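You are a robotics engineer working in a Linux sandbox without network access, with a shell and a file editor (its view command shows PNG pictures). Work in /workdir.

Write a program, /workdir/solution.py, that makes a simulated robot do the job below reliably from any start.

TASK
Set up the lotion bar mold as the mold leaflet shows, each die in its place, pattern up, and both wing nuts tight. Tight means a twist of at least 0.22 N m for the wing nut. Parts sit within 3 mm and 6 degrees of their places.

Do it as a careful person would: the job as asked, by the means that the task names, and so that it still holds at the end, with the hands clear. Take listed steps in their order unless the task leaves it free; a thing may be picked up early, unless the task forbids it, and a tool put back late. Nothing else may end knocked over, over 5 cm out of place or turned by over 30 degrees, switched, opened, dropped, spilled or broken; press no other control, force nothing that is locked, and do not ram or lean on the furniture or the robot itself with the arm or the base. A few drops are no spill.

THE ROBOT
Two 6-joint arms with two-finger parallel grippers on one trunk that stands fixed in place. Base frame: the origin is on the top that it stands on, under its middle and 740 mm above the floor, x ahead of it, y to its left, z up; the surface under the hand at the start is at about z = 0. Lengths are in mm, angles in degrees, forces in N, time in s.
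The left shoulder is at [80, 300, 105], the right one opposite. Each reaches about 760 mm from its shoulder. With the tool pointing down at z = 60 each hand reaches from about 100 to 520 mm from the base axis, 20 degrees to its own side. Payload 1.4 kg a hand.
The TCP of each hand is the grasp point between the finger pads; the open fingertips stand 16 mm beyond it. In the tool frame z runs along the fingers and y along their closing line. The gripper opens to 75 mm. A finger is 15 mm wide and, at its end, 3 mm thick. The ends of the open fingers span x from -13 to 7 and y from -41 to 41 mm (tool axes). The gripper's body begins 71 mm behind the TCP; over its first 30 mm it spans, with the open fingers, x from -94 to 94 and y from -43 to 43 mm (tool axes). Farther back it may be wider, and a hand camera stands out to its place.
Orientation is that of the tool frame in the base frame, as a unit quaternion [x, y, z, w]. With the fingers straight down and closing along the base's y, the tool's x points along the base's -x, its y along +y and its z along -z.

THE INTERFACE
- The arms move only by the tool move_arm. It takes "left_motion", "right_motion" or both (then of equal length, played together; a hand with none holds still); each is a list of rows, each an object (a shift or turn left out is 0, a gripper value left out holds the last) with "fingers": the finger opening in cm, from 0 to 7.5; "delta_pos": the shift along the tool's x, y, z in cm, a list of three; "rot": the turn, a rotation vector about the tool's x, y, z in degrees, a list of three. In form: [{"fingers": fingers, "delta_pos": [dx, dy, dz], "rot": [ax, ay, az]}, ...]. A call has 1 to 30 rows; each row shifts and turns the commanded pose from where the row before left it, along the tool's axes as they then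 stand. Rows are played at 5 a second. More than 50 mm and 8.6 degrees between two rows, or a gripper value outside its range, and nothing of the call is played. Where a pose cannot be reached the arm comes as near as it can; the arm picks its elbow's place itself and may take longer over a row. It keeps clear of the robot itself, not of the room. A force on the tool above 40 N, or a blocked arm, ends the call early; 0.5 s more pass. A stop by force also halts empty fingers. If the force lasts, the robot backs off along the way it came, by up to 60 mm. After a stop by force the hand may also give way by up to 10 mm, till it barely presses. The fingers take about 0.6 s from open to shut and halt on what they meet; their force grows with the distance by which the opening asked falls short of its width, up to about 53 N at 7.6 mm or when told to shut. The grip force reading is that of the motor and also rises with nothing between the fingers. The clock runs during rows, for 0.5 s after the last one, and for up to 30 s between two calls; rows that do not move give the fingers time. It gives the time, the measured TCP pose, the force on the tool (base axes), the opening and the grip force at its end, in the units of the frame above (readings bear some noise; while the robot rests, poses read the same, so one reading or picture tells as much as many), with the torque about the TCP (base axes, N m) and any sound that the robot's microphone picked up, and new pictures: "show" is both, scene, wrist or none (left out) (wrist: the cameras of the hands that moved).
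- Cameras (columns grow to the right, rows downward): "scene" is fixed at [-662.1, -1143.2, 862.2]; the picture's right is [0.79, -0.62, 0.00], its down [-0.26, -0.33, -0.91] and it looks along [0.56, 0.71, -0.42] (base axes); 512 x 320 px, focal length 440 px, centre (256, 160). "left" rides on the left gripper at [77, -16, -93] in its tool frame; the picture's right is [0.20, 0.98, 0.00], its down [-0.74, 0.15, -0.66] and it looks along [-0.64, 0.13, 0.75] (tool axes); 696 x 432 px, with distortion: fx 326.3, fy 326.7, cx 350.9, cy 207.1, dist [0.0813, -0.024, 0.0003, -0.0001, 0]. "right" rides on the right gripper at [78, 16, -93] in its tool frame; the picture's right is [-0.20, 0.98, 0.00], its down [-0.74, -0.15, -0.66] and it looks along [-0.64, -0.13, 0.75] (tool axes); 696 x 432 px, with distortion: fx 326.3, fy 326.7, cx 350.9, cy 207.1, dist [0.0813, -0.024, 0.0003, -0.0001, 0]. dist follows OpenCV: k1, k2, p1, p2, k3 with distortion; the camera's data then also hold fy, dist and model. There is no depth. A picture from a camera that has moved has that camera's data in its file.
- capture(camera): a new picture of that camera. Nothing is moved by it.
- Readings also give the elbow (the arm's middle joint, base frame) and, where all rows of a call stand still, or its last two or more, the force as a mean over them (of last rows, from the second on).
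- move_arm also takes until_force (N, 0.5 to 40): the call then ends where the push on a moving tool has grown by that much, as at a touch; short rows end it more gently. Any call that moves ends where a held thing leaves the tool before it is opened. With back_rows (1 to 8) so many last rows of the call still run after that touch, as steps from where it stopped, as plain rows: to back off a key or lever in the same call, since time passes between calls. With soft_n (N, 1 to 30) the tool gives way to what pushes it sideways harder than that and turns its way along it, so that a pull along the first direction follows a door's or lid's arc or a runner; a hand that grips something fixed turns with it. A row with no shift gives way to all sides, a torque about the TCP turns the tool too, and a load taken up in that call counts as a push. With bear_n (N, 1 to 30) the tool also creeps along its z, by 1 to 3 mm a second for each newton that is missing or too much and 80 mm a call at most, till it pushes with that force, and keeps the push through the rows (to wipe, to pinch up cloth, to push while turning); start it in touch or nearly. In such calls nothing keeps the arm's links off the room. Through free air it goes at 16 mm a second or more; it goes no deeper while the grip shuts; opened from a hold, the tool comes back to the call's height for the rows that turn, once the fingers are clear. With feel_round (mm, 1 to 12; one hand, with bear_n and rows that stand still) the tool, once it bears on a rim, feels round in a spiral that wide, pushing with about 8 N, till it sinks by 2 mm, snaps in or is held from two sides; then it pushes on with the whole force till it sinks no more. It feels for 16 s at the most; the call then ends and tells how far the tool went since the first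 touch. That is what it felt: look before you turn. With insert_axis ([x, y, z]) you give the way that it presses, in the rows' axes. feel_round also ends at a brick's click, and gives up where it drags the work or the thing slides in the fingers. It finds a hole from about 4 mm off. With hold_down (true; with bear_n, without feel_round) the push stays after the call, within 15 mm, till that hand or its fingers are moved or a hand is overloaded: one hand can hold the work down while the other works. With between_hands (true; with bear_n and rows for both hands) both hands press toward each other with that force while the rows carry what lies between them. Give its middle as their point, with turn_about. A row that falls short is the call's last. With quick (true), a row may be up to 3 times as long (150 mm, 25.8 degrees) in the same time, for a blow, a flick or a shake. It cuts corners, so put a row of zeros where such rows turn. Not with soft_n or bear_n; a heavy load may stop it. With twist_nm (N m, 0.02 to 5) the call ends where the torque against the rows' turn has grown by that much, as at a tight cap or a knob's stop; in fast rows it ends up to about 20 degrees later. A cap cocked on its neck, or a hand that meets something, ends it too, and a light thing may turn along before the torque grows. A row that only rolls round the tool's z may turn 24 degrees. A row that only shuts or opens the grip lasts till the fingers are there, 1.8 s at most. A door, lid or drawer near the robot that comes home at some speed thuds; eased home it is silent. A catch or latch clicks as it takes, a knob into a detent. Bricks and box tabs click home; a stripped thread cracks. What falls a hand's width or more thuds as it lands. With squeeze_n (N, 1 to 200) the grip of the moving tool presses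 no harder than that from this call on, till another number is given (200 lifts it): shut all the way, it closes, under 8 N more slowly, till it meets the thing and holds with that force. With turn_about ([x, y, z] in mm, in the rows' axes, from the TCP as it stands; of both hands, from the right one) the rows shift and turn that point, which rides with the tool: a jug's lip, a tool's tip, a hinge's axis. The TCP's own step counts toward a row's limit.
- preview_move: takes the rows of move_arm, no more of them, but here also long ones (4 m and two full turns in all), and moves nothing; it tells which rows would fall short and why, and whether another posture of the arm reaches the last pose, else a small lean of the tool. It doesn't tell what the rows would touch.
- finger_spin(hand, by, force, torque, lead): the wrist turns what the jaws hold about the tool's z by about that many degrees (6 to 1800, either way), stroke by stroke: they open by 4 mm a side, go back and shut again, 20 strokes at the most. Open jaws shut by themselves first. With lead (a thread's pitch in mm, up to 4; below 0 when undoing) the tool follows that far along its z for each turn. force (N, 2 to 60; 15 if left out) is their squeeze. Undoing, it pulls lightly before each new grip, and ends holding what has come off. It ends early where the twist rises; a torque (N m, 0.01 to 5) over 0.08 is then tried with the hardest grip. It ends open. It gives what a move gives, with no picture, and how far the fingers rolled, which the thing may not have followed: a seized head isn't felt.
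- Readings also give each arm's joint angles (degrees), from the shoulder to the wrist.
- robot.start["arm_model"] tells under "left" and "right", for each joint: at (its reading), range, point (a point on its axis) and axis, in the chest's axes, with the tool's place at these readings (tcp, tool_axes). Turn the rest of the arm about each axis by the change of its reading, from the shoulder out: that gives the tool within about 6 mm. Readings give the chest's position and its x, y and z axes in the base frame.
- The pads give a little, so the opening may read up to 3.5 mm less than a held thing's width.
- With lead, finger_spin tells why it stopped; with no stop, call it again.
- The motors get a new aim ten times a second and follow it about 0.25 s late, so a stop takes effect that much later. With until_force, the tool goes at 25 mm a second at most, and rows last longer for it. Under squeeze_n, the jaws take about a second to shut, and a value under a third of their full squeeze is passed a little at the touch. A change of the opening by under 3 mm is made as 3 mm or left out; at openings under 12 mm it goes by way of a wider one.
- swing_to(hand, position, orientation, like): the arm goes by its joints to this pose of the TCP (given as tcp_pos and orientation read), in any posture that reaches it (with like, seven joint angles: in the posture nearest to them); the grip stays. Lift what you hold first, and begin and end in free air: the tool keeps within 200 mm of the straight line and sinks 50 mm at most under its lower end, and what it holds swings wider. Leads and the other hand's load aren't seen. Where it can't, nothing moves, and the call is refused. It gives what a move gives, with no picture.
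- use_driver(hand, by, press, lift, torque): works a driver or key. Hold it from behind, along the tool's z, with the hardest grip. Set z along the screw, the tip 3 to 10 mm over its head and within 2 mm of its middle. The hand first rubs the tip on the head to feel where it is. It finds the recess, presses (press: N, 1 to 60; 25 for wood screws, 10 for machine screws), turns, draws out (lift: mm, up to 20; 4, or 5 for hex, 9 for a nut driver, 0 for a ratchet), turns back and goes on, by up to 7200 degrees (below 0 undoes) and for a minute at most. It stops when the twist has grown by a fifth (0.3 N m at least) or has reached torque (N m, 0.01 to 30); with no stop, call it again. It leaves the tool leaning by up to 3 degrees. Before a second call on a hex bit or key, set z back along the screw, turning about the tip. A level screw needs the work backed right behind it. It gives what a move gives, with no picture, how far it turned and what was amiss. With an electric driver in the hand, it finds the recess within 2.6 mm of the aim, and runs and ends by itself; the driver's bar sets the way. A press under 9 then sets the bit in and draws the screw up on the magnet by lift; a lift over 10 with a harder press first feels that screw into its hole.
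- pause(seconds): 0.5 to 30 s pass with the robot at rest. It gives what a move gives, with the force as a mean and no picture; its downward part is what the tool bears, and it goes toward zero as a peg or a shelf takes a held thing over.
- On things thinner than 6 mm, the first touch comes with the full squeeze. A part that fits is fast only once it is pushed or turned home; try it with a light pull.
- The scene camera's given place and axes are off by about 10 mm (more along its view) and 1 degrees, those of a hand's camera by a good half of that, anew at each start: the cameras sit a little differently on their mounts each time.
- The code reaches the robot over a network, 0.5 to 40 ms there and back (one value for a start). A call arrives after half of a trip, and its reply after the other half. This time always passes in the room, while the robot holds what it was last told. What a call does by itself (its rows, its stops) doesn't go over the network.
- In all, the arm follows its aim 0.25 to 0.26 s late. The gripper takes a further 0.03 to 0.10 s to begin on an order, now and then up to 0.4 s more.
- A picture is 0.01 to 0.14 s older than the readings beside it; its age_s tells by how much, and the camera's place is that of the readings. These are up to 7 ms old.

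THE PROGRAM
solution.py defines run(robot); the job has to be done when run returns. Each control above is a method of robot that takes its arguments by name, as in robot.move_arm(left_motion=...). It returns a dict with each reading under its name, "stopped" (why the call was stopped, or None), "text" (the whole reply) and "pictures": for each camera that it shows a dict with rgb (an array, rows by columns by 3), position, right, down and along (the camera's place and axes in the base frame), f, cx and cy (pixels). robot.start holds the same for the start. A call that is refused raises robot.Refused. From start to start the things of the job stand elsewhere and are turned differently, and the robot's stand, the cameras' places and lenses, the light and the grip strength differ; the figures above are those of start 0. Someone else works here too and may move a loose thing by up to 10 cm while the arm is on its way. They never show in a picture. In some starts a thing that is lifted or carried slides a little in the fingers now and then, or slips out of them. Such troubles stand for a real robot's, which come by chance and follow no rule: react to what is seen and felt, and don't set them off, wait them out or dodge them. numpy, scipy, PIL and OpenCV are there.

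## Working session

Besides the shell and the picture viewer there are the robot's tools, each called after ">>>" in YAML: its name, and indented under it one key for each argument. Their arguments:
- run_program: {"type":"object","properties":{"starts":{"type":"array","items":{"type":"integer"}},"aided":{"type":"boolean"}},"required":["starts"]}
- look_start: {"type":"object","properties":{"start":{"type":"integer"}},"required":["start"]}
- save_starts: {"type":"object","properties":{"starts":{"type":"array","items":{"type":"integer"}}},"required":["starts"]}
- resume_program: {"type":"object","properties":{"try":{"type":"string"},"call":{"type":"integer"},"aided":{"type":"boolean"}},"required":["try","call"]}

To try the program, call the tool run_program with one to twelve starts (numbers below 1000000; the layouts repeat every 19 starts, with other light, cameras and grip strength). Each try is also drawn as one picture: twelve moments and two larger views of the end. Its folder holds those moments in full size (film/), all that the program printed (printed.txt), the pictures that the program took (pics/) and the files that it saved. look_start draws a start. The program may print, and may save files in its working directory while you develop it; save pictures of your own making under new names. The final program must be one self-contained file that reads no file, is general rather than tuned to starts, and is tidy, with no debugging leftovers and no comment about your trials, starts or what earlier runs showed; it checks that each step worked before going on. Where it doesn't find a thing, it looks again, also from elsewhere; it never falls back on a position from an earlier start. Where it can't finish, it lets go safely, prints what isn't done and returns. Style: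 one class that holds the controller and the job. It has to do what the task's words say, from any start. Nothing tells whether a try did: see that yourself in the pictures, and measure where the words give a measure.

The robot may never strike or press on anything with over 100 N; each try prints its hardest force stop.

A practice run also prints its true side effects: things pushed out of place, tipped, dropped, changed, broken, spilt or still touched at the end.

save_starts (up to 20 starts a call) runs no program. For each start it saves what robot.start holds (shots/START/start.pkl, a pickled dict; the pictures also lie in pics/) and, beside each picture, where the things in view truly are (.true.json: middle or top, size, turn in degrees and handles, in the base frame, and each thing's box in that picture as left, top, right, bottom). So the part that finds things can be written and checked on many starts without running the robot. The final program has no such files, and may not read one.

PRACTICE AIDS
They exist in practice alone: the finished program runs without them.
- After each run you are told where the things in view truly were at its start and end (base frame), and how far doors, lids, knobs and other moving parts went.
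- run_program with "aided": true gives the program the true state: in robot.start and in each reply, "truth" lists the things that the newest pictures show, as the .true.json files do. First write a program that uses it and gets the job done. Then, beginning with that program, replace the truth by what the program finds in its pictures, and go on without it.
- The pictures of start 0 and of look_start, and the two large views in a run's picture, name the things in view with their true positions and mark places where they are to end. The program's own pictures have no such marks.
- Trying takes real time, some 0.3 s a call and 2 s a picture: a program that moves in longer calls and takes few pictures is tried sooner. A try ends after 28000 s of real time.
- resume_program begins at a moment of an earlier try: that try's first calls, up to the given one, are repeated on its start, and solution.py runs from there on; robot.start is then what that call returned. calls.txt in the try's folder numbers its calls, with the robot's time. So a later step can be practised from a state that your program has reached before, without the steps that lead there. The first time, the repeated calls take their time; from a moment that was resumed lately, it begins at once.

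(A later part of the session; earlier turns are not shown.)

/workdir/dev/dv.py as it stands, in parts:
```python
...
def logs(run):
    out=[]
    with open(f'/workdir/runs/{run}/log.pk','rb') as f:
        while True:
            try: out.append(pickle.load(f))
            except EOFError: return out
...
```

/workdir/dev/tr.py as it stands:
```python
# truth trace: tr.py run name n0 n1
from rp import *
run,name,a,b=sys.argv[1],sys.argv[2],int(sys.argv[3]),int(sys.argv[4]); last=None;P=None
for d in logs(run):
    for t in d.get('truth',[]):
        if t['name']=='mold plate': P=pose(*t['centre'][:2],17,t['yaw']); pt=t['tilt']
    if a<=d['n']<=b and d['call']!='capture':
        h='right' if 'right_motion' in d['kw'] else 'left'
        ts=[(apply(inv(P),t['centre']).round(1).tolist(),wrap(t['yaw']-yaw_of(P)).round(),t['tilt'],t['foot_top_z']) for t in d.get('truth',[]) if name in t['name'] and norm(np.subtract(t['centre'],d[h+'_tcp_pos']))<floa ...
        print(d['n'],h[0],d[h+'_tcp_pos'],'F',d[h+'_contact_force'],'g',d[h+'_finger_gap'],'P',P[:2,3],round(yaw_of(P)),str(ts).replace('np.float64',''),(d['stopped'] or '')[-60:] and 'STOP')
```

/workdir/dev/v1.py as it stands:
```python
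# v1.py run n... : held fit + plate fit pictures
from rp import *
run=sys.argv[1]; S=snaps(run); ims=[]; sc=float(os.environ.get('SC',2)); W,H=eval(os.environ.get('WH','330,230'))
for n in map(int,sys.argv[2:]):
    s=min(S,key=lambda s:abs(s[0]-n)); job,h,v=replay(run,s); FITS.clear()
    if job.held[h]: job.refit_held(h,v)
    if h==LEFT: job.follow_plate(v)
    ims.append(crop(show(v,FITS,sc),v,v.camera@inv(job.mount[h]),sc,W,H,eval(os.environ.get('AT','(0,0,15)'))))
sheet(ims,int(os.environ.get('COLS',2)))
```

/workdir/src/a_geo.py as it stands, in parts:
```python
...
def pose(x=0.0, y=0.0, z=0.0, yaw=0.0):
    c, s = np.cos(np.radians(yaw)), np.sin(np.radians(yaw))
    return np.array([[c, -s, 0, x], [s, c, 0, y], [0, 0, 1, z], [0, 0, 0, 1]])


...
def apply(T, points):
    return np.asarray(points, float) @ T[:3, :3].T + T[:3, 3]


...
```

View /workdir/g.png

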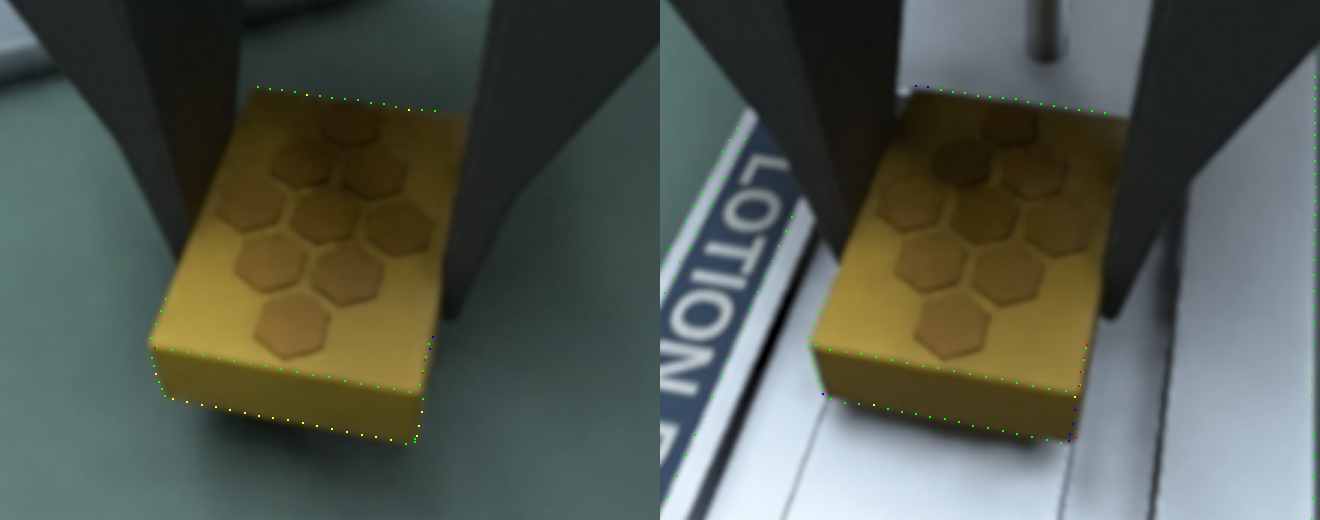

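```bash
cd /workdir && for r in 032_start19 032_start21 032_start22 032_start23 022_start20; do echo $r; awk '/^=====/{p=$2" "$3} /^gripped/{g=$0; getline; if ($1=="held") {sub(/.*lag/,"",g); sub(/F.*/,"",g); print "  ",p, $0, "lag",g}}' runs/$r/dev.txt | cut -c1-140 | head -22; done
```

```text
032_start19
   yellow die    held 1.0 0.54 [-0.76 -0.09 -0.51 -0.23  0.18  0.24] 33.8 lag  [ 0.24  0.02  0.51 -0.11  0.05 -0.05] 
   yellow die    held 1.0 0.53 [-1.62  0.04 -0.01  0.12 -0.01 -0.23] 33.8 lag  [-0.06  1.12  0.33  0.17  0.18 -0.19] 
   pink die    held 1.0 0.53 [-0.43 -0.12 -2.4   0.04  0.22 -0.22] 34.0 lag  [-0.17 -1.11  0.52  0.32 -0.01 -0.14] 
   pink die    held 1.0 0.54 [-1.46  0.    1.02  0.01 -0.02 -0.01] 33.8 lag  [-0.29  0.32 -0.09 -0.08 -0.25  0.07] 
   green die    held 1.0 0.53 [-1.74 -0.25  0.09 -0.06 -0.52  0.02] 33.8 lag  [ 0.61  0.38 -0.09  0.04 -0.    0.11] 
   green die    held 1.0 0.56 [-0.21  0.09  1.13  0.21  0.41 -0.4 ] 33.8 lag  [ 0.34  0.72 -0.19 -0.12  0.   -0.01] 
   wall     held 0.96 0.27 [ 1.11  0.2   0.56  0.14 -0.46  0.17] 10.5 lag  [-0.85 -0.18  0.48 -0.08 -0.13  0.27] 
   wall     held 0.95 0.27 [ 0.11  0.12  1.   -0.46 -0.19  0.48] 10.5 lag  [ 0.07  0.33  0.42  0.25 -0.21 -0.25] 
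   divider     held 0.94 0.21 [ 1.03 -0.21 -0.17 -0.03  0.71 -0.19] 5.2 lag  [ 0.49  0.51  0.32 -0.13  0.22 -0.  ] 
   divider     held 1.0 0.2 [-1.06  0.02 -0.08  0.08 -0.27 -0.04] 5.0 lag  [ 0.46  0.22  0.28 -0.26 -0.22  0.15] 
   divider     held 1.0 0.2 [ 1.47 -0.07  0.09 -0.02 -0.51 -0.05] 5.0 lag  [ 0.05 -0.66 -0.64  0.06  0.02  0.26] 
   divider     held 1.0 0.19 [-1.21 -0.04 -0.03  0.04 -0.13 -0.07] 5.0 lag  [-0.04 -0.94  0.36  0.25 -0.15 -0.19] 
   divider     held 0.95 0.25 [ 2.83 -0.18  0.11  0.   -0.11 -0.18] 5.0 lag  [-0.85  0.42 -0.61  0.07 -0.35  0.13] 
   divider     held 1.0 0.2 [-1.08 -0.09  0.06  0.02 -0.38 -0.1 ] 5.0 lag  [-0.17  0.37 -0.22 -0.17  0.25  0.01] 
   divider     held 1.0 0.2 [ 1.04 -0.18 -0.13 -0.09 -0.16 -0.11] 5.0 lag  [ 0.26 -0.1  -0.19 -0.07 -0.24 -0.01] 
   divider     held 1.0 0.2 [-0.02 -0.06  0.15  0.01 -0.69 -0.07] 5.0 lag  [ 0.12 -0.14 -0.59 -0.08 -0.08  0.13] 
   frame     held 0.85 0.8 [ 1.33 -0.16 -0.44 -0.11  0.45 -0.08] 61.5 lag  [-0.44  0.41  0.19  0.1   0.16  0.07] 
   frame     held 0.81 0.8 [ 0.29  0.19  0.1   0.1   1.02 -0.03] 61.5 lag  [ 0.33  0.39  0.19  0.   -0.25  0.22] 
   frame     held 0.8 0.8 [ 1.01  0.14 -0.2   0.04  0.96  0.1 ] 61.5 lag  [-0.35  0.36  0.45  0.08 -0.39 -0.13] 
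032_start21
   yellow die    held 1.0 0.55 [ 1.03 -0.12 -0.5  -0.15  0.02  0.29] 33.8 lag  [-0.75 -1.14  0.53 -0.09  0.11 -0.16] 
   yellow die    held 0.99 0.62 [ 0.53  0.    0.52 -0.03 -0.28 -0.26] 33.8 lag  [-0.33  0.4  -0.2   0.06 -0.07  0.05] 
032_start22
   yellow die    held 1.0 0.65 [-0.85 -0.12  4.08 -0.08 -3.98  0.1 ] 33.8 lag  [ 0.44  0.04  0.6   0.25 -0.13  0.13] 
   yellow die    held 0.93 0.54 [-0.21  0.28  1.44  0.09  0.12  0.01] 33.8 lag  [-0.54  0.13 -0.83 -0.03  0.04  0.03] 
032_start23
   yellow die    held 0.99 0.65 [ 2.21 -0.08  0.42 -0.01 -0.23  0.21] 33.8 lag  [-0.11 -0.22 -0.38 -0.08  0.15 -0.12] 
   yellow die    held 1.0 0.54 [-1.93  0.11  0.24 -0.04 -0.47 -0.44] 33.8 lag  [ 1.05  0.2  -0.01 -0.21 -0.07  0.26] 
   pink die    held 0.99 0.61 [-0.17 -0.34 -1.32 -0.28 -0.36  0.38] 33.9 lag  [ 0.18 -0.08  0.07  0.17 -0.11  0.06] 
   pink die    held 0.97 0.55 [-0.81  0.17  0.67 -0.08 -0.54 -0.24] 33.8 lag  [ 0.24 -0.02 -0.07  0.05 -0.05  0.24] 
   green die    held 0.93 0.63 [ 0.4  -0.33  0.15 -0.19 -0.44  0.09] 33.8 lag  [-0.41 -0.29  0.51  0.04  0.01 -0.05] 
   green die    held 1.0 0.55 [-1.3   0.18  0.25 -0.08 -0.41 -0.27] 33.8 lag  [ 0.32  0.23  0.46 -0.07  0.15  0.04] 
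   wall     held 0.96 0.27 [ 1.92  0.4   1.76  0.36 -0.65  0.07] 10.1 lag  [ 0.77 -0.19  0.08 -0.08 -0.04  0.02] 
   wall     held 0.97 0.27 [ 1.29  0.42  1.46  0.41 -0.56  0.02] 10.3 lag  [-0.26 -0.1   0.2  -0.01  0.07 -0.11] 
022_start20
   yellow die    held 1.0 0.63 [ 0.75 -0.16 -0.1  -0.05 -0.21  0.32] 33.8 lag  [-0.09 -0.31  0.24 -0.26  0.2   0.01] 
   yellow die    held 0.97 0.61 [-0.46  0.16  0.27  0.11  0.2  -0.02] 33.8 lag  [ 0.03  0.1   0.43  0.22  0.21 -0.13] 
   pink die    held 0.99 0.63 [ 0.89 -0.33 -0.53 -0.16  0.22  0.23] 33.8 lag  [-0.12 -0.34  0.08  0.12 -0.23  0.12] 
   pink die    held 0.97 0.62 [-0.53  0.14  0.18  0.13  0.21 -0.36] 33.8 lag  [ 0.45 -0.38  0.48  0.11 -0.01  0.14] 
   green die    held 0.99 0.61 [-0.88  0.19  0.58  0.16  0.22 -0.18] 33.8 lag  [ 0.22 -0.13 -0.47 -0.02  0.15 -0.08] 
   wall 3    held 0.82 0.28 [ 0.28  0.36  1.63 -0.1  -0.52  0.21] 10.4 lag  [ 0.05 -0.03  0.03 -0.17 -0.02  0.01] 
   wall 4    held 0.96 0.28 [ 0.89  0.22  0.93 -0.29  0.33  0.01] 10.4 lag  [ 0.02 -0.65  0.48 -0.07 -0.12  0.18] 
   divider 5    held 0.94 0.22 [ 0.15 -0.19 -0.1  -0.12 -0.17 -0.1 ] 5.0 lag  [-0.01  0.47 -0.21 -0.15 -0.2  -0.04] 
   divider 5    held 1.0 0.21 [-0.22 -0.07  0.11 -0.02 -0.28 -0.05] 5.0 lag  [-0.08  0.12  0.07  0.06  0.22 -0.06] 
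   divider 6    held 0.94 0.21 [-0.75 -0.28 -0.3  -0.25 -0.46 -0.1 ] 5.2 lag  [ 0.65  0.39  0.98  0.03 -0.02  0.04] 
   divider 6    held 1.0 0.22 [-0.14  0.04  0.12  0.05 -0.36  0.02] 5.0 lag  [-0.26 -0.34  0.42  0.05  0.23  0.14] 
   divider 7    held 1.0 0.29 [ 2.61 -0.35  0.13 -0.15 -0.5  -0.21] 5.0 lag  [-0.18  0.8  -0.61 -0.04 -0.33  0.11] 
   divider 7    held 1.0 0.2 [-0.78 -0.12  0.08 -0.07  0.28 -0.07] 5.0 lag  [-0.   -0.03 -0.04 -0.04 -0.01 -0.03] 
   divider 8    held 0.9 0.25 [ 0.59 -0.13 -0.05 -0.03  0.32 -0.11] 5.0 lag  [-0.45  0.16  0.4   0.03 -0.09  0.07] 
   divider 8    held 1.0 0.2 [-0.86 -0.04 -0.02 -0.01  0.16 -0.04] 5.0 lag  [ 0.36 -0.04  0.59 -0.14 -0.08  0.2 ] 
   frame 9    held 0.8 0.68 [ 0.9  -0.24 -0.73 -0.12  0.13 -0.14] 61.4 lag  [-0.01  0.37  0.55  0.16 -0.01 -0.02] 
```

```bash
cd /workdir/dev && python3 tr.py 032_start19 frame 636 647 | cut -c1-170;  python3 tr.py 032_start19 frame 719 727 | cut -c1-170; python3 - <<'E'
from rp import *
for d in logs('032_start19'):
    if d['n'] in (625,629,631,633,637,639,641,645,647,649,720,726):
        p=[t for t in d['truth'] if t['name']=='mold plate']
        if p:
            P=pose(*p[0]['centre'][:2],17,p[0]['yaw'])
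            print(d['n'],[(t['name'][:4],apply(inv(P),t['centre']).round().astype(int).tolist(),t['tilt'],int(t['foot_top_z'][1])) for t in d['truth'] if ('side' in t['name'] or 'divi' in t['name'] or 'die' in t['name'][-3:]) and norm(apply(inv(P),t['centre']))<150])
E
rm -f ../g.png; SC=1 WH=340,220 AT='(0,0,0)' python3 v1.py 032_start19 642 646 723 727
```

```text
637 l [297.1, 224.0, 105.9] F [1.2, 0.7, -0.6] g 61.5 P [293. 218.] 58 [([0.0, 0.0, 75.0], (-180.0), 0, [88.0, 97.0])] 
639 l [296.1, 223.9, 98.7] F [1.2, -0.1, -0.6] g 61.5 P [293. 218.] 58 [([0.3, 1.4, 68.0], (-180.0), 0, [80.0, 89.0])] 
641 l [295.4, 222.0, 80.8] F [4.5, 1.3, 23.0] g 61.5 P [293. 218.] 58 [([-0.8, -0.5, 52.0], (-180.0), 0, [65.0, 73.0])] 
643 l [294.6, 222.2, 78.5] F [6.0, 0.4, 27.8] g 61.5 P [293. 218.] 58 [([-0.8, -0.5, 52.0], (-180.0), 0, [65.0, 73.0])] 
645 l [294.5, 222.2, 75.6] F [6.0, -0.8, 31.4] g 61.5 P [293. 218.] 58 [([-0.8, -0.5, 52.0], (-180.0), 1, [64.0, 74.0])] 
647 l [298.6, 219.2, 122.2] F [0.7, -0.5, -0.7] g 61.5 P [293. 218.] 58 [([-2.3, -3.8, 93.0], (-179.0), 2, [103.0, 116.0])] 
720 l [296.3, 224.1, 102.5] F [1.4, -1.2, 0.1] g 61.5 P [293. 218.] 58 [([0.0, 0.0, 68.0], (-180.0), 1, [80.0, 90.0])] 
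722 l [296.0, 223.3, 81.9] F [4.0, 0.1, 8.6] g 61.5 P [293. 218.] 58 [([0.0, 0.0, 49.0], (-179.0), 2, [58.0, 74.0])] 
724 l [295.8, 223.1, 79.5] F [5.0, 1.2, 13.7] g 61.5 P [293. 218.] 58 [([0.0, 0.0, 48.0], (-179.0), 2, [56.0, 74.0])] 
726 l [295.7, 223.5, 78.4] F [5.3, 1.1, 19.6] g 61.5 P [293. 218.] 58 [([0.0, 0.0, 48.0], (-179.0), 2, [56.0, 74.0])] 
625 [('hone', [-55, 0, 7], 0, 31), ('flow', [0, 0, 7], 0, 31), ('leaf', [57, 0, 7], 0, 31), ('groo', [0, -24, 17], 0, 57), ('groo', [0, 23, 17], 0, 57), ('divi', [28, 0, 20], 0, 57), ('divi', [-28, 0, 20], 0, 57), ('divi', [84, 0, 20], 0, 57), ('divi', [-84, 0, 20], 0, 57)]
629 [('hone', [-55, 0, 7], 0, 31), ('flow', [0, 0, 7], 0, 31), ('leaf', [57, 0, 7], 0, 31), ('groo', [0, -24, 17], 0, 57), ('groo', [0, 23, 17], 0, 57), ('divi', [28, 0, 20], 0, 57), ('divi', [-28, 0, 20], 0, 57), ('divi', [84, 0, 20], 0, 57), ('divi', [-84, 0, 20], 0, 57)]
631 [('hone', [-55, 0, 7], 0, 31), ('flow', [0, 0, 7], 0, 31), ('leaf', [57, 0, 7], 0, 31), ('groo', [0, -24, 17], 0, 57), ('groo', [0, 23, 17], 0, 57), ('divi', [28, 0, 20], 0, 57), ('divi', [-28, 0, 20], 0, 57), ('divi', [84, 0, 20], 0, 57), ('divi', [-84, 0, 20], 0, 57)]
633 [('hone', [-55, 0, 7], 0, 31), ('flow', [0, 0, 7], 0, 31), ('leaf', [57, 0, 7], 0, 31), ('groo', [0, -24, 17], 0, 57), ('groo', [0, 23, 17], 0, 57), ('divi', [28, 0, 20], 0, 57), ('divi', [-28, 0, 20], 0, 57), ('divi', [84, 0, 20], 0, 57), ('divi', [-84, 0, 20], 0, 57)]
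637 [('hone', [-55, 0, 7], 0, 31), ('flow', [0, 0, 7], 0, 31), ('leaf', [57, 0, 7], 0, 31), ('groo', [0, -24, 17], 0, 57), ('groo', [0, 23, 17], 0, 57), ('divi', [28, 0, 20], 0, 57), ('divi', [-28, 0, 20], 0, 57), ('divi', [84, 0, 20], 0, 57), ('divi', [-84, 0, 20], 0, 57)]
639 [('hone', [-55, 0, 7], 0, 31), ('flow', [0, 0, 7], 0, 31), ('leaf', [57, 0, 7], 0, 31), ('groo', [0, -24, 17], 0, 57), ('groo', [0, 23, 17], 0, 57), ('divi', [28, 0, 20], 0, 57), ('divi', [-28, 0, 20], 0, 57), ('divi', [84, 0, 20], 0, 57), ('divi', [-84, 0, 20], 0, 57)]
641 [('hone', [-55, 0, 7], 0, 31), ('flow', [0, 0, 7], 0, 31), ('leaf', [57, 0, 7], 0, 31), ('groo', [0, -24, 17], 0, 57), ('groo', [0, 23, 17], 0, 57), ('divi', [28, 0, 20], 0, 57), ('divi', [-28, 0, 20], 0, 57), ('divi', [84, 0, 20], 0, 57), ('divi', [-84, 0, 20], 0, 57)]
645 [('hone', [-55, 0, 7], 0, 31), ('flow', [0, 0, 7], 0, 31), ('leaf', [57, 0, 7], 0, 31), ('groo', [0, -24, 17], 0, 57), ('groo', [0, 23, 17], 0, 57), ('divi', [28, 0, 20], 0, 57), ('divi', [-28, 0, 20], 0, 57), ('divi', [84, 0, 20], 0, 57), ('divi', [-84, 0, 20], 0, 57)]
647 [('hone', [-56, -1, 7], 0, 31), ('flow', [0, 0, 7], 0, 31), ('leaf', [57, 0, 7], 0, 31), ('groo', [0, -24, 17], 0, 57), ('groo', [0, 23, 17], 0, 57), ('divi', [28, 0, 20], 0, 57), ('divi', [-28, 0, 20], 0, 57), ('divi', [84, 0, 20], 0, 57), ('divi', [-84, 0, 20], 0, 57)]
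649 [('hone', [-56, -1, 7], 0, 31), ('flow', [0, 0, 7], 0, 31), ('leaf', [57, 0, 7], 0, 31), ('groo', [0, -24, 17], 0, 57), ('groo', [0, 23, 17], 0, 57), ('divi', [28, 0, 20], 0, 57), ('divi', [-28, 0, 20], 0, 57), ('divi', [84, 0, 20], 0, 57), ('divi', [-84, 0, 20], 0, 57)]
720 [('hone', [-56, -1, 7], 0, 31), ('flow', [0, 0, 7], 0, 31), ('leaf', [57, 0, 7], 0, 31), ('groo', [0, -24, 17], 0, 57), ('groo', [0, 23, 17], 0, 57), ('divi', [28, 0, 20], 0, 57), ('divi', [-28, 0, 20], 0, 57), ('divi', [84, 0, 20], 0, 57), ('divi', [-84, 0, 20], 0, 57)]
726 [('hone', [-56, -1, 7], 0, 31), ('flow', [0, 0, 7], 0, 31), ('leaf', [57, 0, 7], 0, 31), ('groo', [0, -24, 17], 0, 57), ('groo', [-1, 24, 17], 0, 57), ('divi', [28, 0, 20], 0, 57), ('divi', [-28, 0, 20], 0, 57), ('divi', [84, 0, 20], 0, 57), ('divi', [-84, 0, 20], 0, 57)]
   held 0.83 0.8 [-0.16  0.04 -0.21  0.27  0.65 -0.04] 61.5
   plate 1.0 0.18 [-1.06  0.71 -1.74 -0.12  0.1  -0.12]
   held 0.84 0.78 [-0.41  0.18 -1.    1.08  1.85 -0.12] 61.5
   plate 0.75 0.19 [ 2.94  1.55  3.11  0.24 -0.2   0.08]
   held 0.8 0.8 [-0.01  0.29 -0.44  0.98 -0.06  0.14] 61.5
   plate 1.0 0.19 [-0.22 -0.63 -0.39 -0.03  0.02  0.07]
   held 0.85 0.8 [-0.22  0.07 -0.23  0.2   1.24  0.04] 61.5
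   plate 0.99 0.19 [ 0.16  0.05 -0.23 -0.    0.01  0.09]
```

View /workdir/g.png

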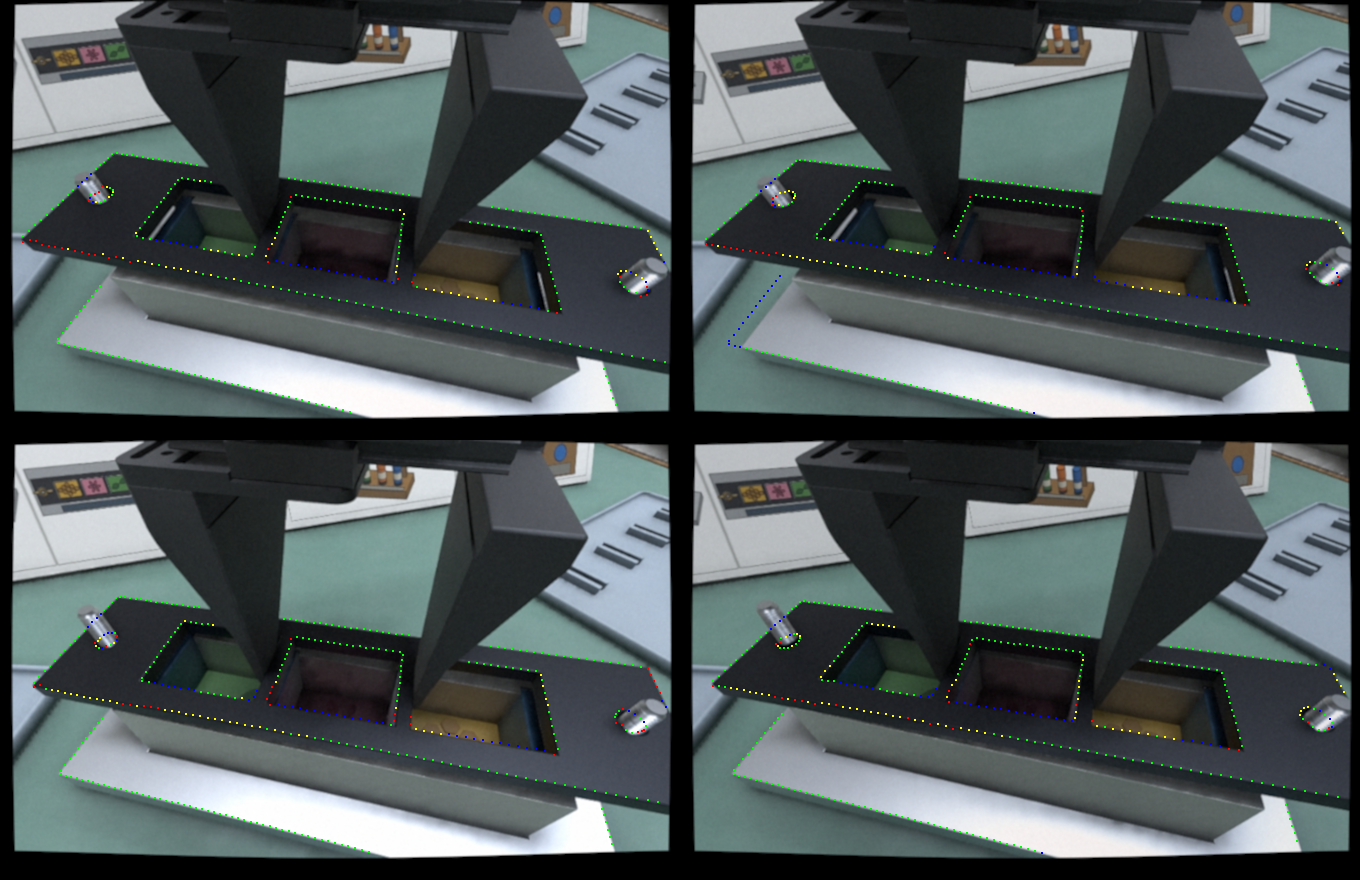

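```bash
cd /workdir/dev && sed -n 12,24p ../runs/032_start21/dev.txt | cut -c1-120; python3 tr.py 032_start21 xxx 88 98 | cut -c1-110; python3 tr.py 032_start21 honey 229 236 300| cut -c1-170; python3 - <<'E'
from rp import *
for d in logs('032_start21'):
    if d['n'] in (232,233): print(d['time'],len(d['kw']['left_motion']),d['text'][:330])
E
rm -f ../g.png; SC=1 WH=340,220 AT='(0,0,0)' python3 v1.py 032_start21 90 97
```

```text
dragged n 81 pos [366.62  23.11  36.73] lag [-26.53   8.98   0.27  -2.22  -6.77   0.49] F [11.1 -1.6  7.2] M [-0.26  0.3
dragged n 82 pos [345.07  21.46  35.06] lag [-10.97  -6.03   1.94  -0.84  -9.42   0.84] F [11.1 -5.4  6.2] M [-0.17  0.4
planned [302.12 136.2   17.  ] 110.39812312535187 48.476823043418364
   plate 0.86 0.77 [-0.54 -1.79 -0.4   0.13  0.15  1.77]
found [303.99 136.32  16.6 ] 112.16968652783355 50.025959276626594
   plate 0.73 0.78 [ 0.    0.23 -0.38  0.07 -0.08 -0.05]
planned [303.99 136.32  16.6 ] 112.16968652783355 50.025959276626594
   plate 0.85 0.76 [ 0.    1.31 -0.31  0.05 -0.05 -0.25]
found [302.77 135.82  16.3 ] 111.91923046359067 49.988457078393395
   plate 0.72 0.78 [ 0.   -0.86 -0.06  0.03 -0.03  0.18]
planned [302.77 135.82  16.3 ] 111.91923046359067 49.988457078393395
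   plate 0.85 0.77 [-0.   -0.37  0.11 -0.01  0.01 -0.04]
found [303.12 135.96  16.41] 111.88386567902855 49.892780626628905
88 l [264.3, 238.2, 115.3] F [2.5, -1.2, 0.5] g 50.1 P [313. 122.] 112 [] 
89 l [264.7, 238.5, 108.2] F [1.6, 0.4, 1.4] g 50.1 P [313. 122.] 112 [] 
91 l [265.5, 238.3, 113.6] F [-2.2, 0.2, -1.1] g 50.1 P [313. 122.] 112 [] 
92 l [291.9, 148.0, 147.6] F [-2.2, 1.9, -1.7] g 50.1 P [313. 122.] 112 [] 
94 l [264.2, 238.4, 114.7] F [3.6, -1.5, 1.3] g 50.1 P [313. 122.] 112 [] 
95 l [264.1, 238.1, 107.2] F [2.1, -0.7, 1.2] g 50.1 P [313. 122.] 112 [] 
97 l [264.4, 237.5, 112.5] F [-1.3, -0.5, -0.2] g 50.1 P [313. 122.] 112 [] 
98 l [288.6, 147.0, 147.0] F [-3.6, 2.5, -2.1] g 50.1 P [313. 122.] 112 [] 
229 l [195.5, -16.1, 40.7] F [1.0, 0.0, -1.4] g 33.8 P [350. 126.] 54 [([-207.2, 38.6, 8.0], (-151.0), 0, [18.0, 32.0])] 
231 l [196.3, -14.9, 120.9] F [-1.8, 2.7, -2.1] g 33.8 P [350. 126.] 54 [([-206.4, 39.1, 89.0], (-151.0), 0, [99.0, 113.0])] 
232 l [315.0, 81.1, 117.4] F [2.2, -2.4, 0.6] g 33.8 P [350. 126.] 54 [([-61.0, -1.1, 87.0], (-180.0), 0, [97.0, 112.0])] 
233 l [315.3, 80.9, 62.4] F [0.5, 0.4, 1.4] g 0.0 P [350. 126.] 54 [([-71.2, -10.9, 10.0], (-169.0), 22, [13.0, 42.0])] STOP
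234 l [317.2, 81.9, 117.7] F [-1.7, 0.8, -2.4] g 0.0 P [350. 126.] 54 [([-65.4, -15.4, 9.0], (-180.0), 22, [13.0, 39.0])] 
235 l [333.6, 135.1, 150.6] F [-0.4, 0.6, -0.9] g 0.0 P [350. 126.] 54 [([-65.4, -15.4, 9.0], (-180.0), 22, [13.0, 39.0])] 
322.9 10 time: 322.9
left_tcp_pos: [315.0, 81.1, 117.4]
left_orientation: [0.874, 0.485, 0.008, 0.0]
left_contact_force: [2.2, -2.4, 0.6]
left_ft_torque: [-0.03, 0.0, 0.03]
left_finger_gap: 33.8
left_grip_force: 52.0
left_joint angles: [48.4, 15.8, 0.0, 88.4, 75.5, 90.9, -73.5]
left_elbow: [120.7, 230.9, 359.0]
right_tcp_pos: [274.4, -30
324.1 3 time: 324.1
left_tcp_pos: [315.3, 80.9, 62.4]
left_orientation: [0.874, 0.485, 0.009, 0.003]
left_contact_force: [0.5, 0.4, 1.4]
left_ft_torque: [0.02, 0.03, -0.02]
left_finger_gap: 0.0
left_grip_force: 37.2
left_joint angles: [48.3, 17.1, 0.0, 99.4, 62.9, 90.9, -73.6]
left_elbow: [124.9, 226.9, 357.0]
right_tcp_pos: [274.3, -30
   plate 0.73 0.78 [ 0.    0.23 -0.38  0.07 -0.08 -0.05]
   plate 0.72 0.78 [ 0.   -0.86 -0.06  0.03 -0.03  0.18]
```

View /workdir/g.png

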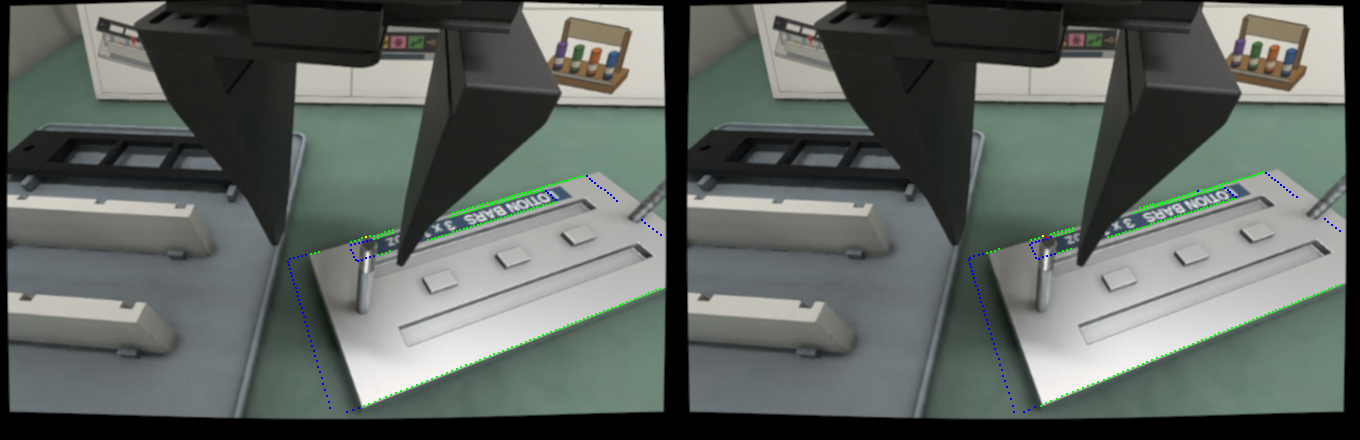

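```bash
cd /workdir/dev && grep -n "CHECKPOINT" ../runs/032_start19/dev.txt | sed -n 4,6p; awk '/CHECKPOINT.*at3/{f=1} /CHECKPOINT.*at4/{f=0} f' ../runs/032_start19/dev.txt | grep -v spot | sed -n 5,22p | cut -c1-100;  python3 tr.py 032_start19 "side wall" 278 304 90 | cut -c1-170
```

```text
115:CHECKPOINT 267 at3 t 362.0
163:CHECKPOINT 329 at4 t 422.8
201:CHECKPOINT 373 at5 t 466.6
   held 0.96 0.27 [ 1.11  0.2   0.56  0.14 -0.46  0.17] 10.5
   held 0.88 0.27 [ 0.11 -0.01 -1.25 -0.26  2.22  0.1 ] 10.5
   plate 1.0 0.25 [ 2.29  0.34  0.4  -0.07  0.25 -0.1 ]
  miss [-2.18 -4.43 28.6  -0.24 -2.53  0.38] True
   held 0.61 0.26 [-0.13 -0.46 -3.22 -0.14  3.38 -0.03] 10.5
   plate 0.97 0.31 [-0.2  -0.2  -0.39 -0.05 -0.03 -0.08]
  miss [ 3.61 -1.94  9.39 -0.19 -3.28  0.15] True
   held 0.63 0.25 [ 0.39  0.01 -0.75  0.11 -0.43 -0.2 ] 10.5
   plate 1.0 0.32 [-0.48 -0.54 -0.01  0.07  0.27  0.06]
   held 0.6 0.25 [-0.36 -0.13  0.2  -0.3   0.75  0.35] 10.5
   plate 1.0 0.35 [ 0.11  1.16 -1.62 -0.07  0.19  0.15]
  tap (0, 0) [ 1.34 -1.29  7.93 -0.59 -1.29 -0.65] 23.2
   held 0.54 0.25 [-0.07 -0.06 -0.11 -0.05  0.16  0.11] 10.5
   plate 1.0 0.35 [ 0.12 -0.    0.26  0.02  0.04 -0.04]
  tap (0, 0) [ 1.24 -1.77  8.19 -0.34 -0.98 -0.4 ] 21.6
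   held 0.62 0.25 [-0.21 -0.07  0.12 -0.09  0.25  0.18] 10.5
   plate 1.0 0.35 [-0.39  0.86 -0.24 -0.01  0.04  0.06]
  tap (np.float64(0.6), np.float64(0.0)) [ 0.95 -1.94  8.19 -0.4  -0.71 -0.42] 22.4
278 l [235.4, 523.3, 90.8] F [0.0, 0.6, 1.4] g 74.8 P [294. 221.] 58 [([284.2, 228.3, 11.0], (-170.0), 0, [5.0, 51.0])] 
280 l [235.6, 524.9, 76.7] F [1.6, 0.9, 0.7] g 35.8 P [294. 221.] 58 [([284.2, 228.3, 11.0], (-170.0), 0, [5.0, 51.0])] 
281 l [235.4, 524.3, 56.1] F [0.7, -0.6, 1.1] g 35.8 P [294. 221.] 58 [([284.2, 228.3, 11.0], (-170.0), 0, [5.0, 51.0])] 
282 l [235.4, 526.9, 50.8] F [-1.9, -3.9, -1.3] g 35.8 P [294. 221.] 58 [([284.2, 228.3, 11.0], (-170.0), 0, [5.0, 51.0]), ([296.6, 159.4, 11.0], (-170.0), 0, [5.0, 51.0]
283 l [236.3, 526.8, 51.9] F [-1.2, -1.3, -1.7] g 35.8 P [294. 221.] 58 [([284.2, 228.3, 11.0], (-170.0), 0, [5.0, 51.0]), ([296.6, 159.4, 11.0], (-170.0), 0, [5.0, 51.0]
284 l [234.8, 526.8, 52.8] F [-1.3, -2.1, -0.6] g 35.8 P [294. 221.] 58 [([284.2, 228.3, 11.0], (-170.0), 0, [5.0, 51.0])] 
285 l [236.1, 527.3, 52.2] F [-1.7, -2.5, -0.8] g 35.8 P [294. 221.] 58 [([284.2, 228.3, 11.0], (-170.0), 0, [5.0, 51.0]), ([296.6, 159.4, 11.0], (-170.0), 0, [5.0, 51.0]
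286 l [236.1, 527.5, 51.8] F [0.9, 0.9, -0.1] g 10.5 P [294. 221.] 58 [([284.2, 228.3, 11.0], (-170.0), 1, [5.0, 51.0]), ([296.6, 159.4, 11.0], (-170.0), 0, [5.0, 51.0])]
287 l [234.9, 524.6, 75.2] F [0.7, 0.5, -1.9] g 10.5 P [294. 221.] 58 [([282.0, 228.1, 34.0], (-170.0), 1, [28.0, 75.0])] 
289 l [236.1, 525.5, 149.0] F [0.4, -0.4, -2.6] g 10.5 P [294. 221.] 58 [([284.2, 228.3, 110.0], (-170.0), 2, [101.0, 154.0])] 
290 l [345.8, 245.5, 146.2] F [2.1, -1.2, -0.2] g 10.5 P [294. 221.] 58 [([-1.4, -28.0, 106.0], (1.0), 4, [94.0, 152.0])] 
291 l [344.4, 246.2, 85.2] F [0.2, -0.2, 0.6] g 10.5 P [294. 221.] 58 [([-1.9, -27.1, 45.0], (1.0), 4, [33.0, 91.0])] 
293 l [344.8, 250.4, 63.0] F [3.5, -1.5, 1.8] g 10.5 P [294. 221.] 58 [([2.3, -24.5, 25.0], (1.0), 1, [17.0, 67.0])] 
295 l [345.4, 249.4, 61.0] F [-2.4, 0.0, 1.0] g 10.5 P [294. 221.] 58 [([2.0, -25.9, 25.0], (1.0), 1, [17.0, 67.0])] 
297 l [343.5, 249.9, 57.8] F [-2.1, -0.9, 23.2] g 10.5 P [294. 221.] 58 [([1.0, -24.2, 23.0], (0.0), 1, [17.0, 63.0])] 
299 l [344.0, 249.7, 59.7] F [-2.8, -0.6, 6.1] g 10.5 P [294. 221.] 58 [([1.5, -25.0, 23.0], (0.0), 0, [17.0, 63.0])] 
300 l [343.7, 249.6, 57.9] F [-2.2, -1.6, 21.6] g 10.5 P [294. 221.] 58 [([1.5, -25.0, 23.0], (0.0), 1, [17.0, 63.0])] 
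302 l [343.8, 249.8, 59.5] F [-2.8, -2.2, 4.2] g 10.5 P [294. 221.] 58 [([1.5, -25.0, 23.0], (0.0), 0, [17.0, 63.0])] 
303 l [343.0, 249.9, 57.6] F [-0.6, -2.7, 22.4] g 10.5 P [294. 221.] 58 [([1.5, -25.0, 23.0], (0.0), 1, [17.0, 63.0])] 
```

```bash
cd /workdir/dev && rm -f ../g.png; SC=1.5 WH=330,300 AT='(10,0,15)' python3 v1.py 032_start19 292 298
```

```text
   held 0.88 0.27 [ 0.11 -0.01 -1.25 -0.26  2.22  0.1 ] 10.5
   plate 1.0 0.25 [ 2.29  0.34  0.4  -0.07  0.25 -0.1 ]
   held 0.6 0.25 [-0.36 -0.13  0.2  -0.3   0.75  0.35] 10.5
   plate 1.0 0.35 [ 0.11  1.16 -1.62 -0.07  0.19  0.15]
```

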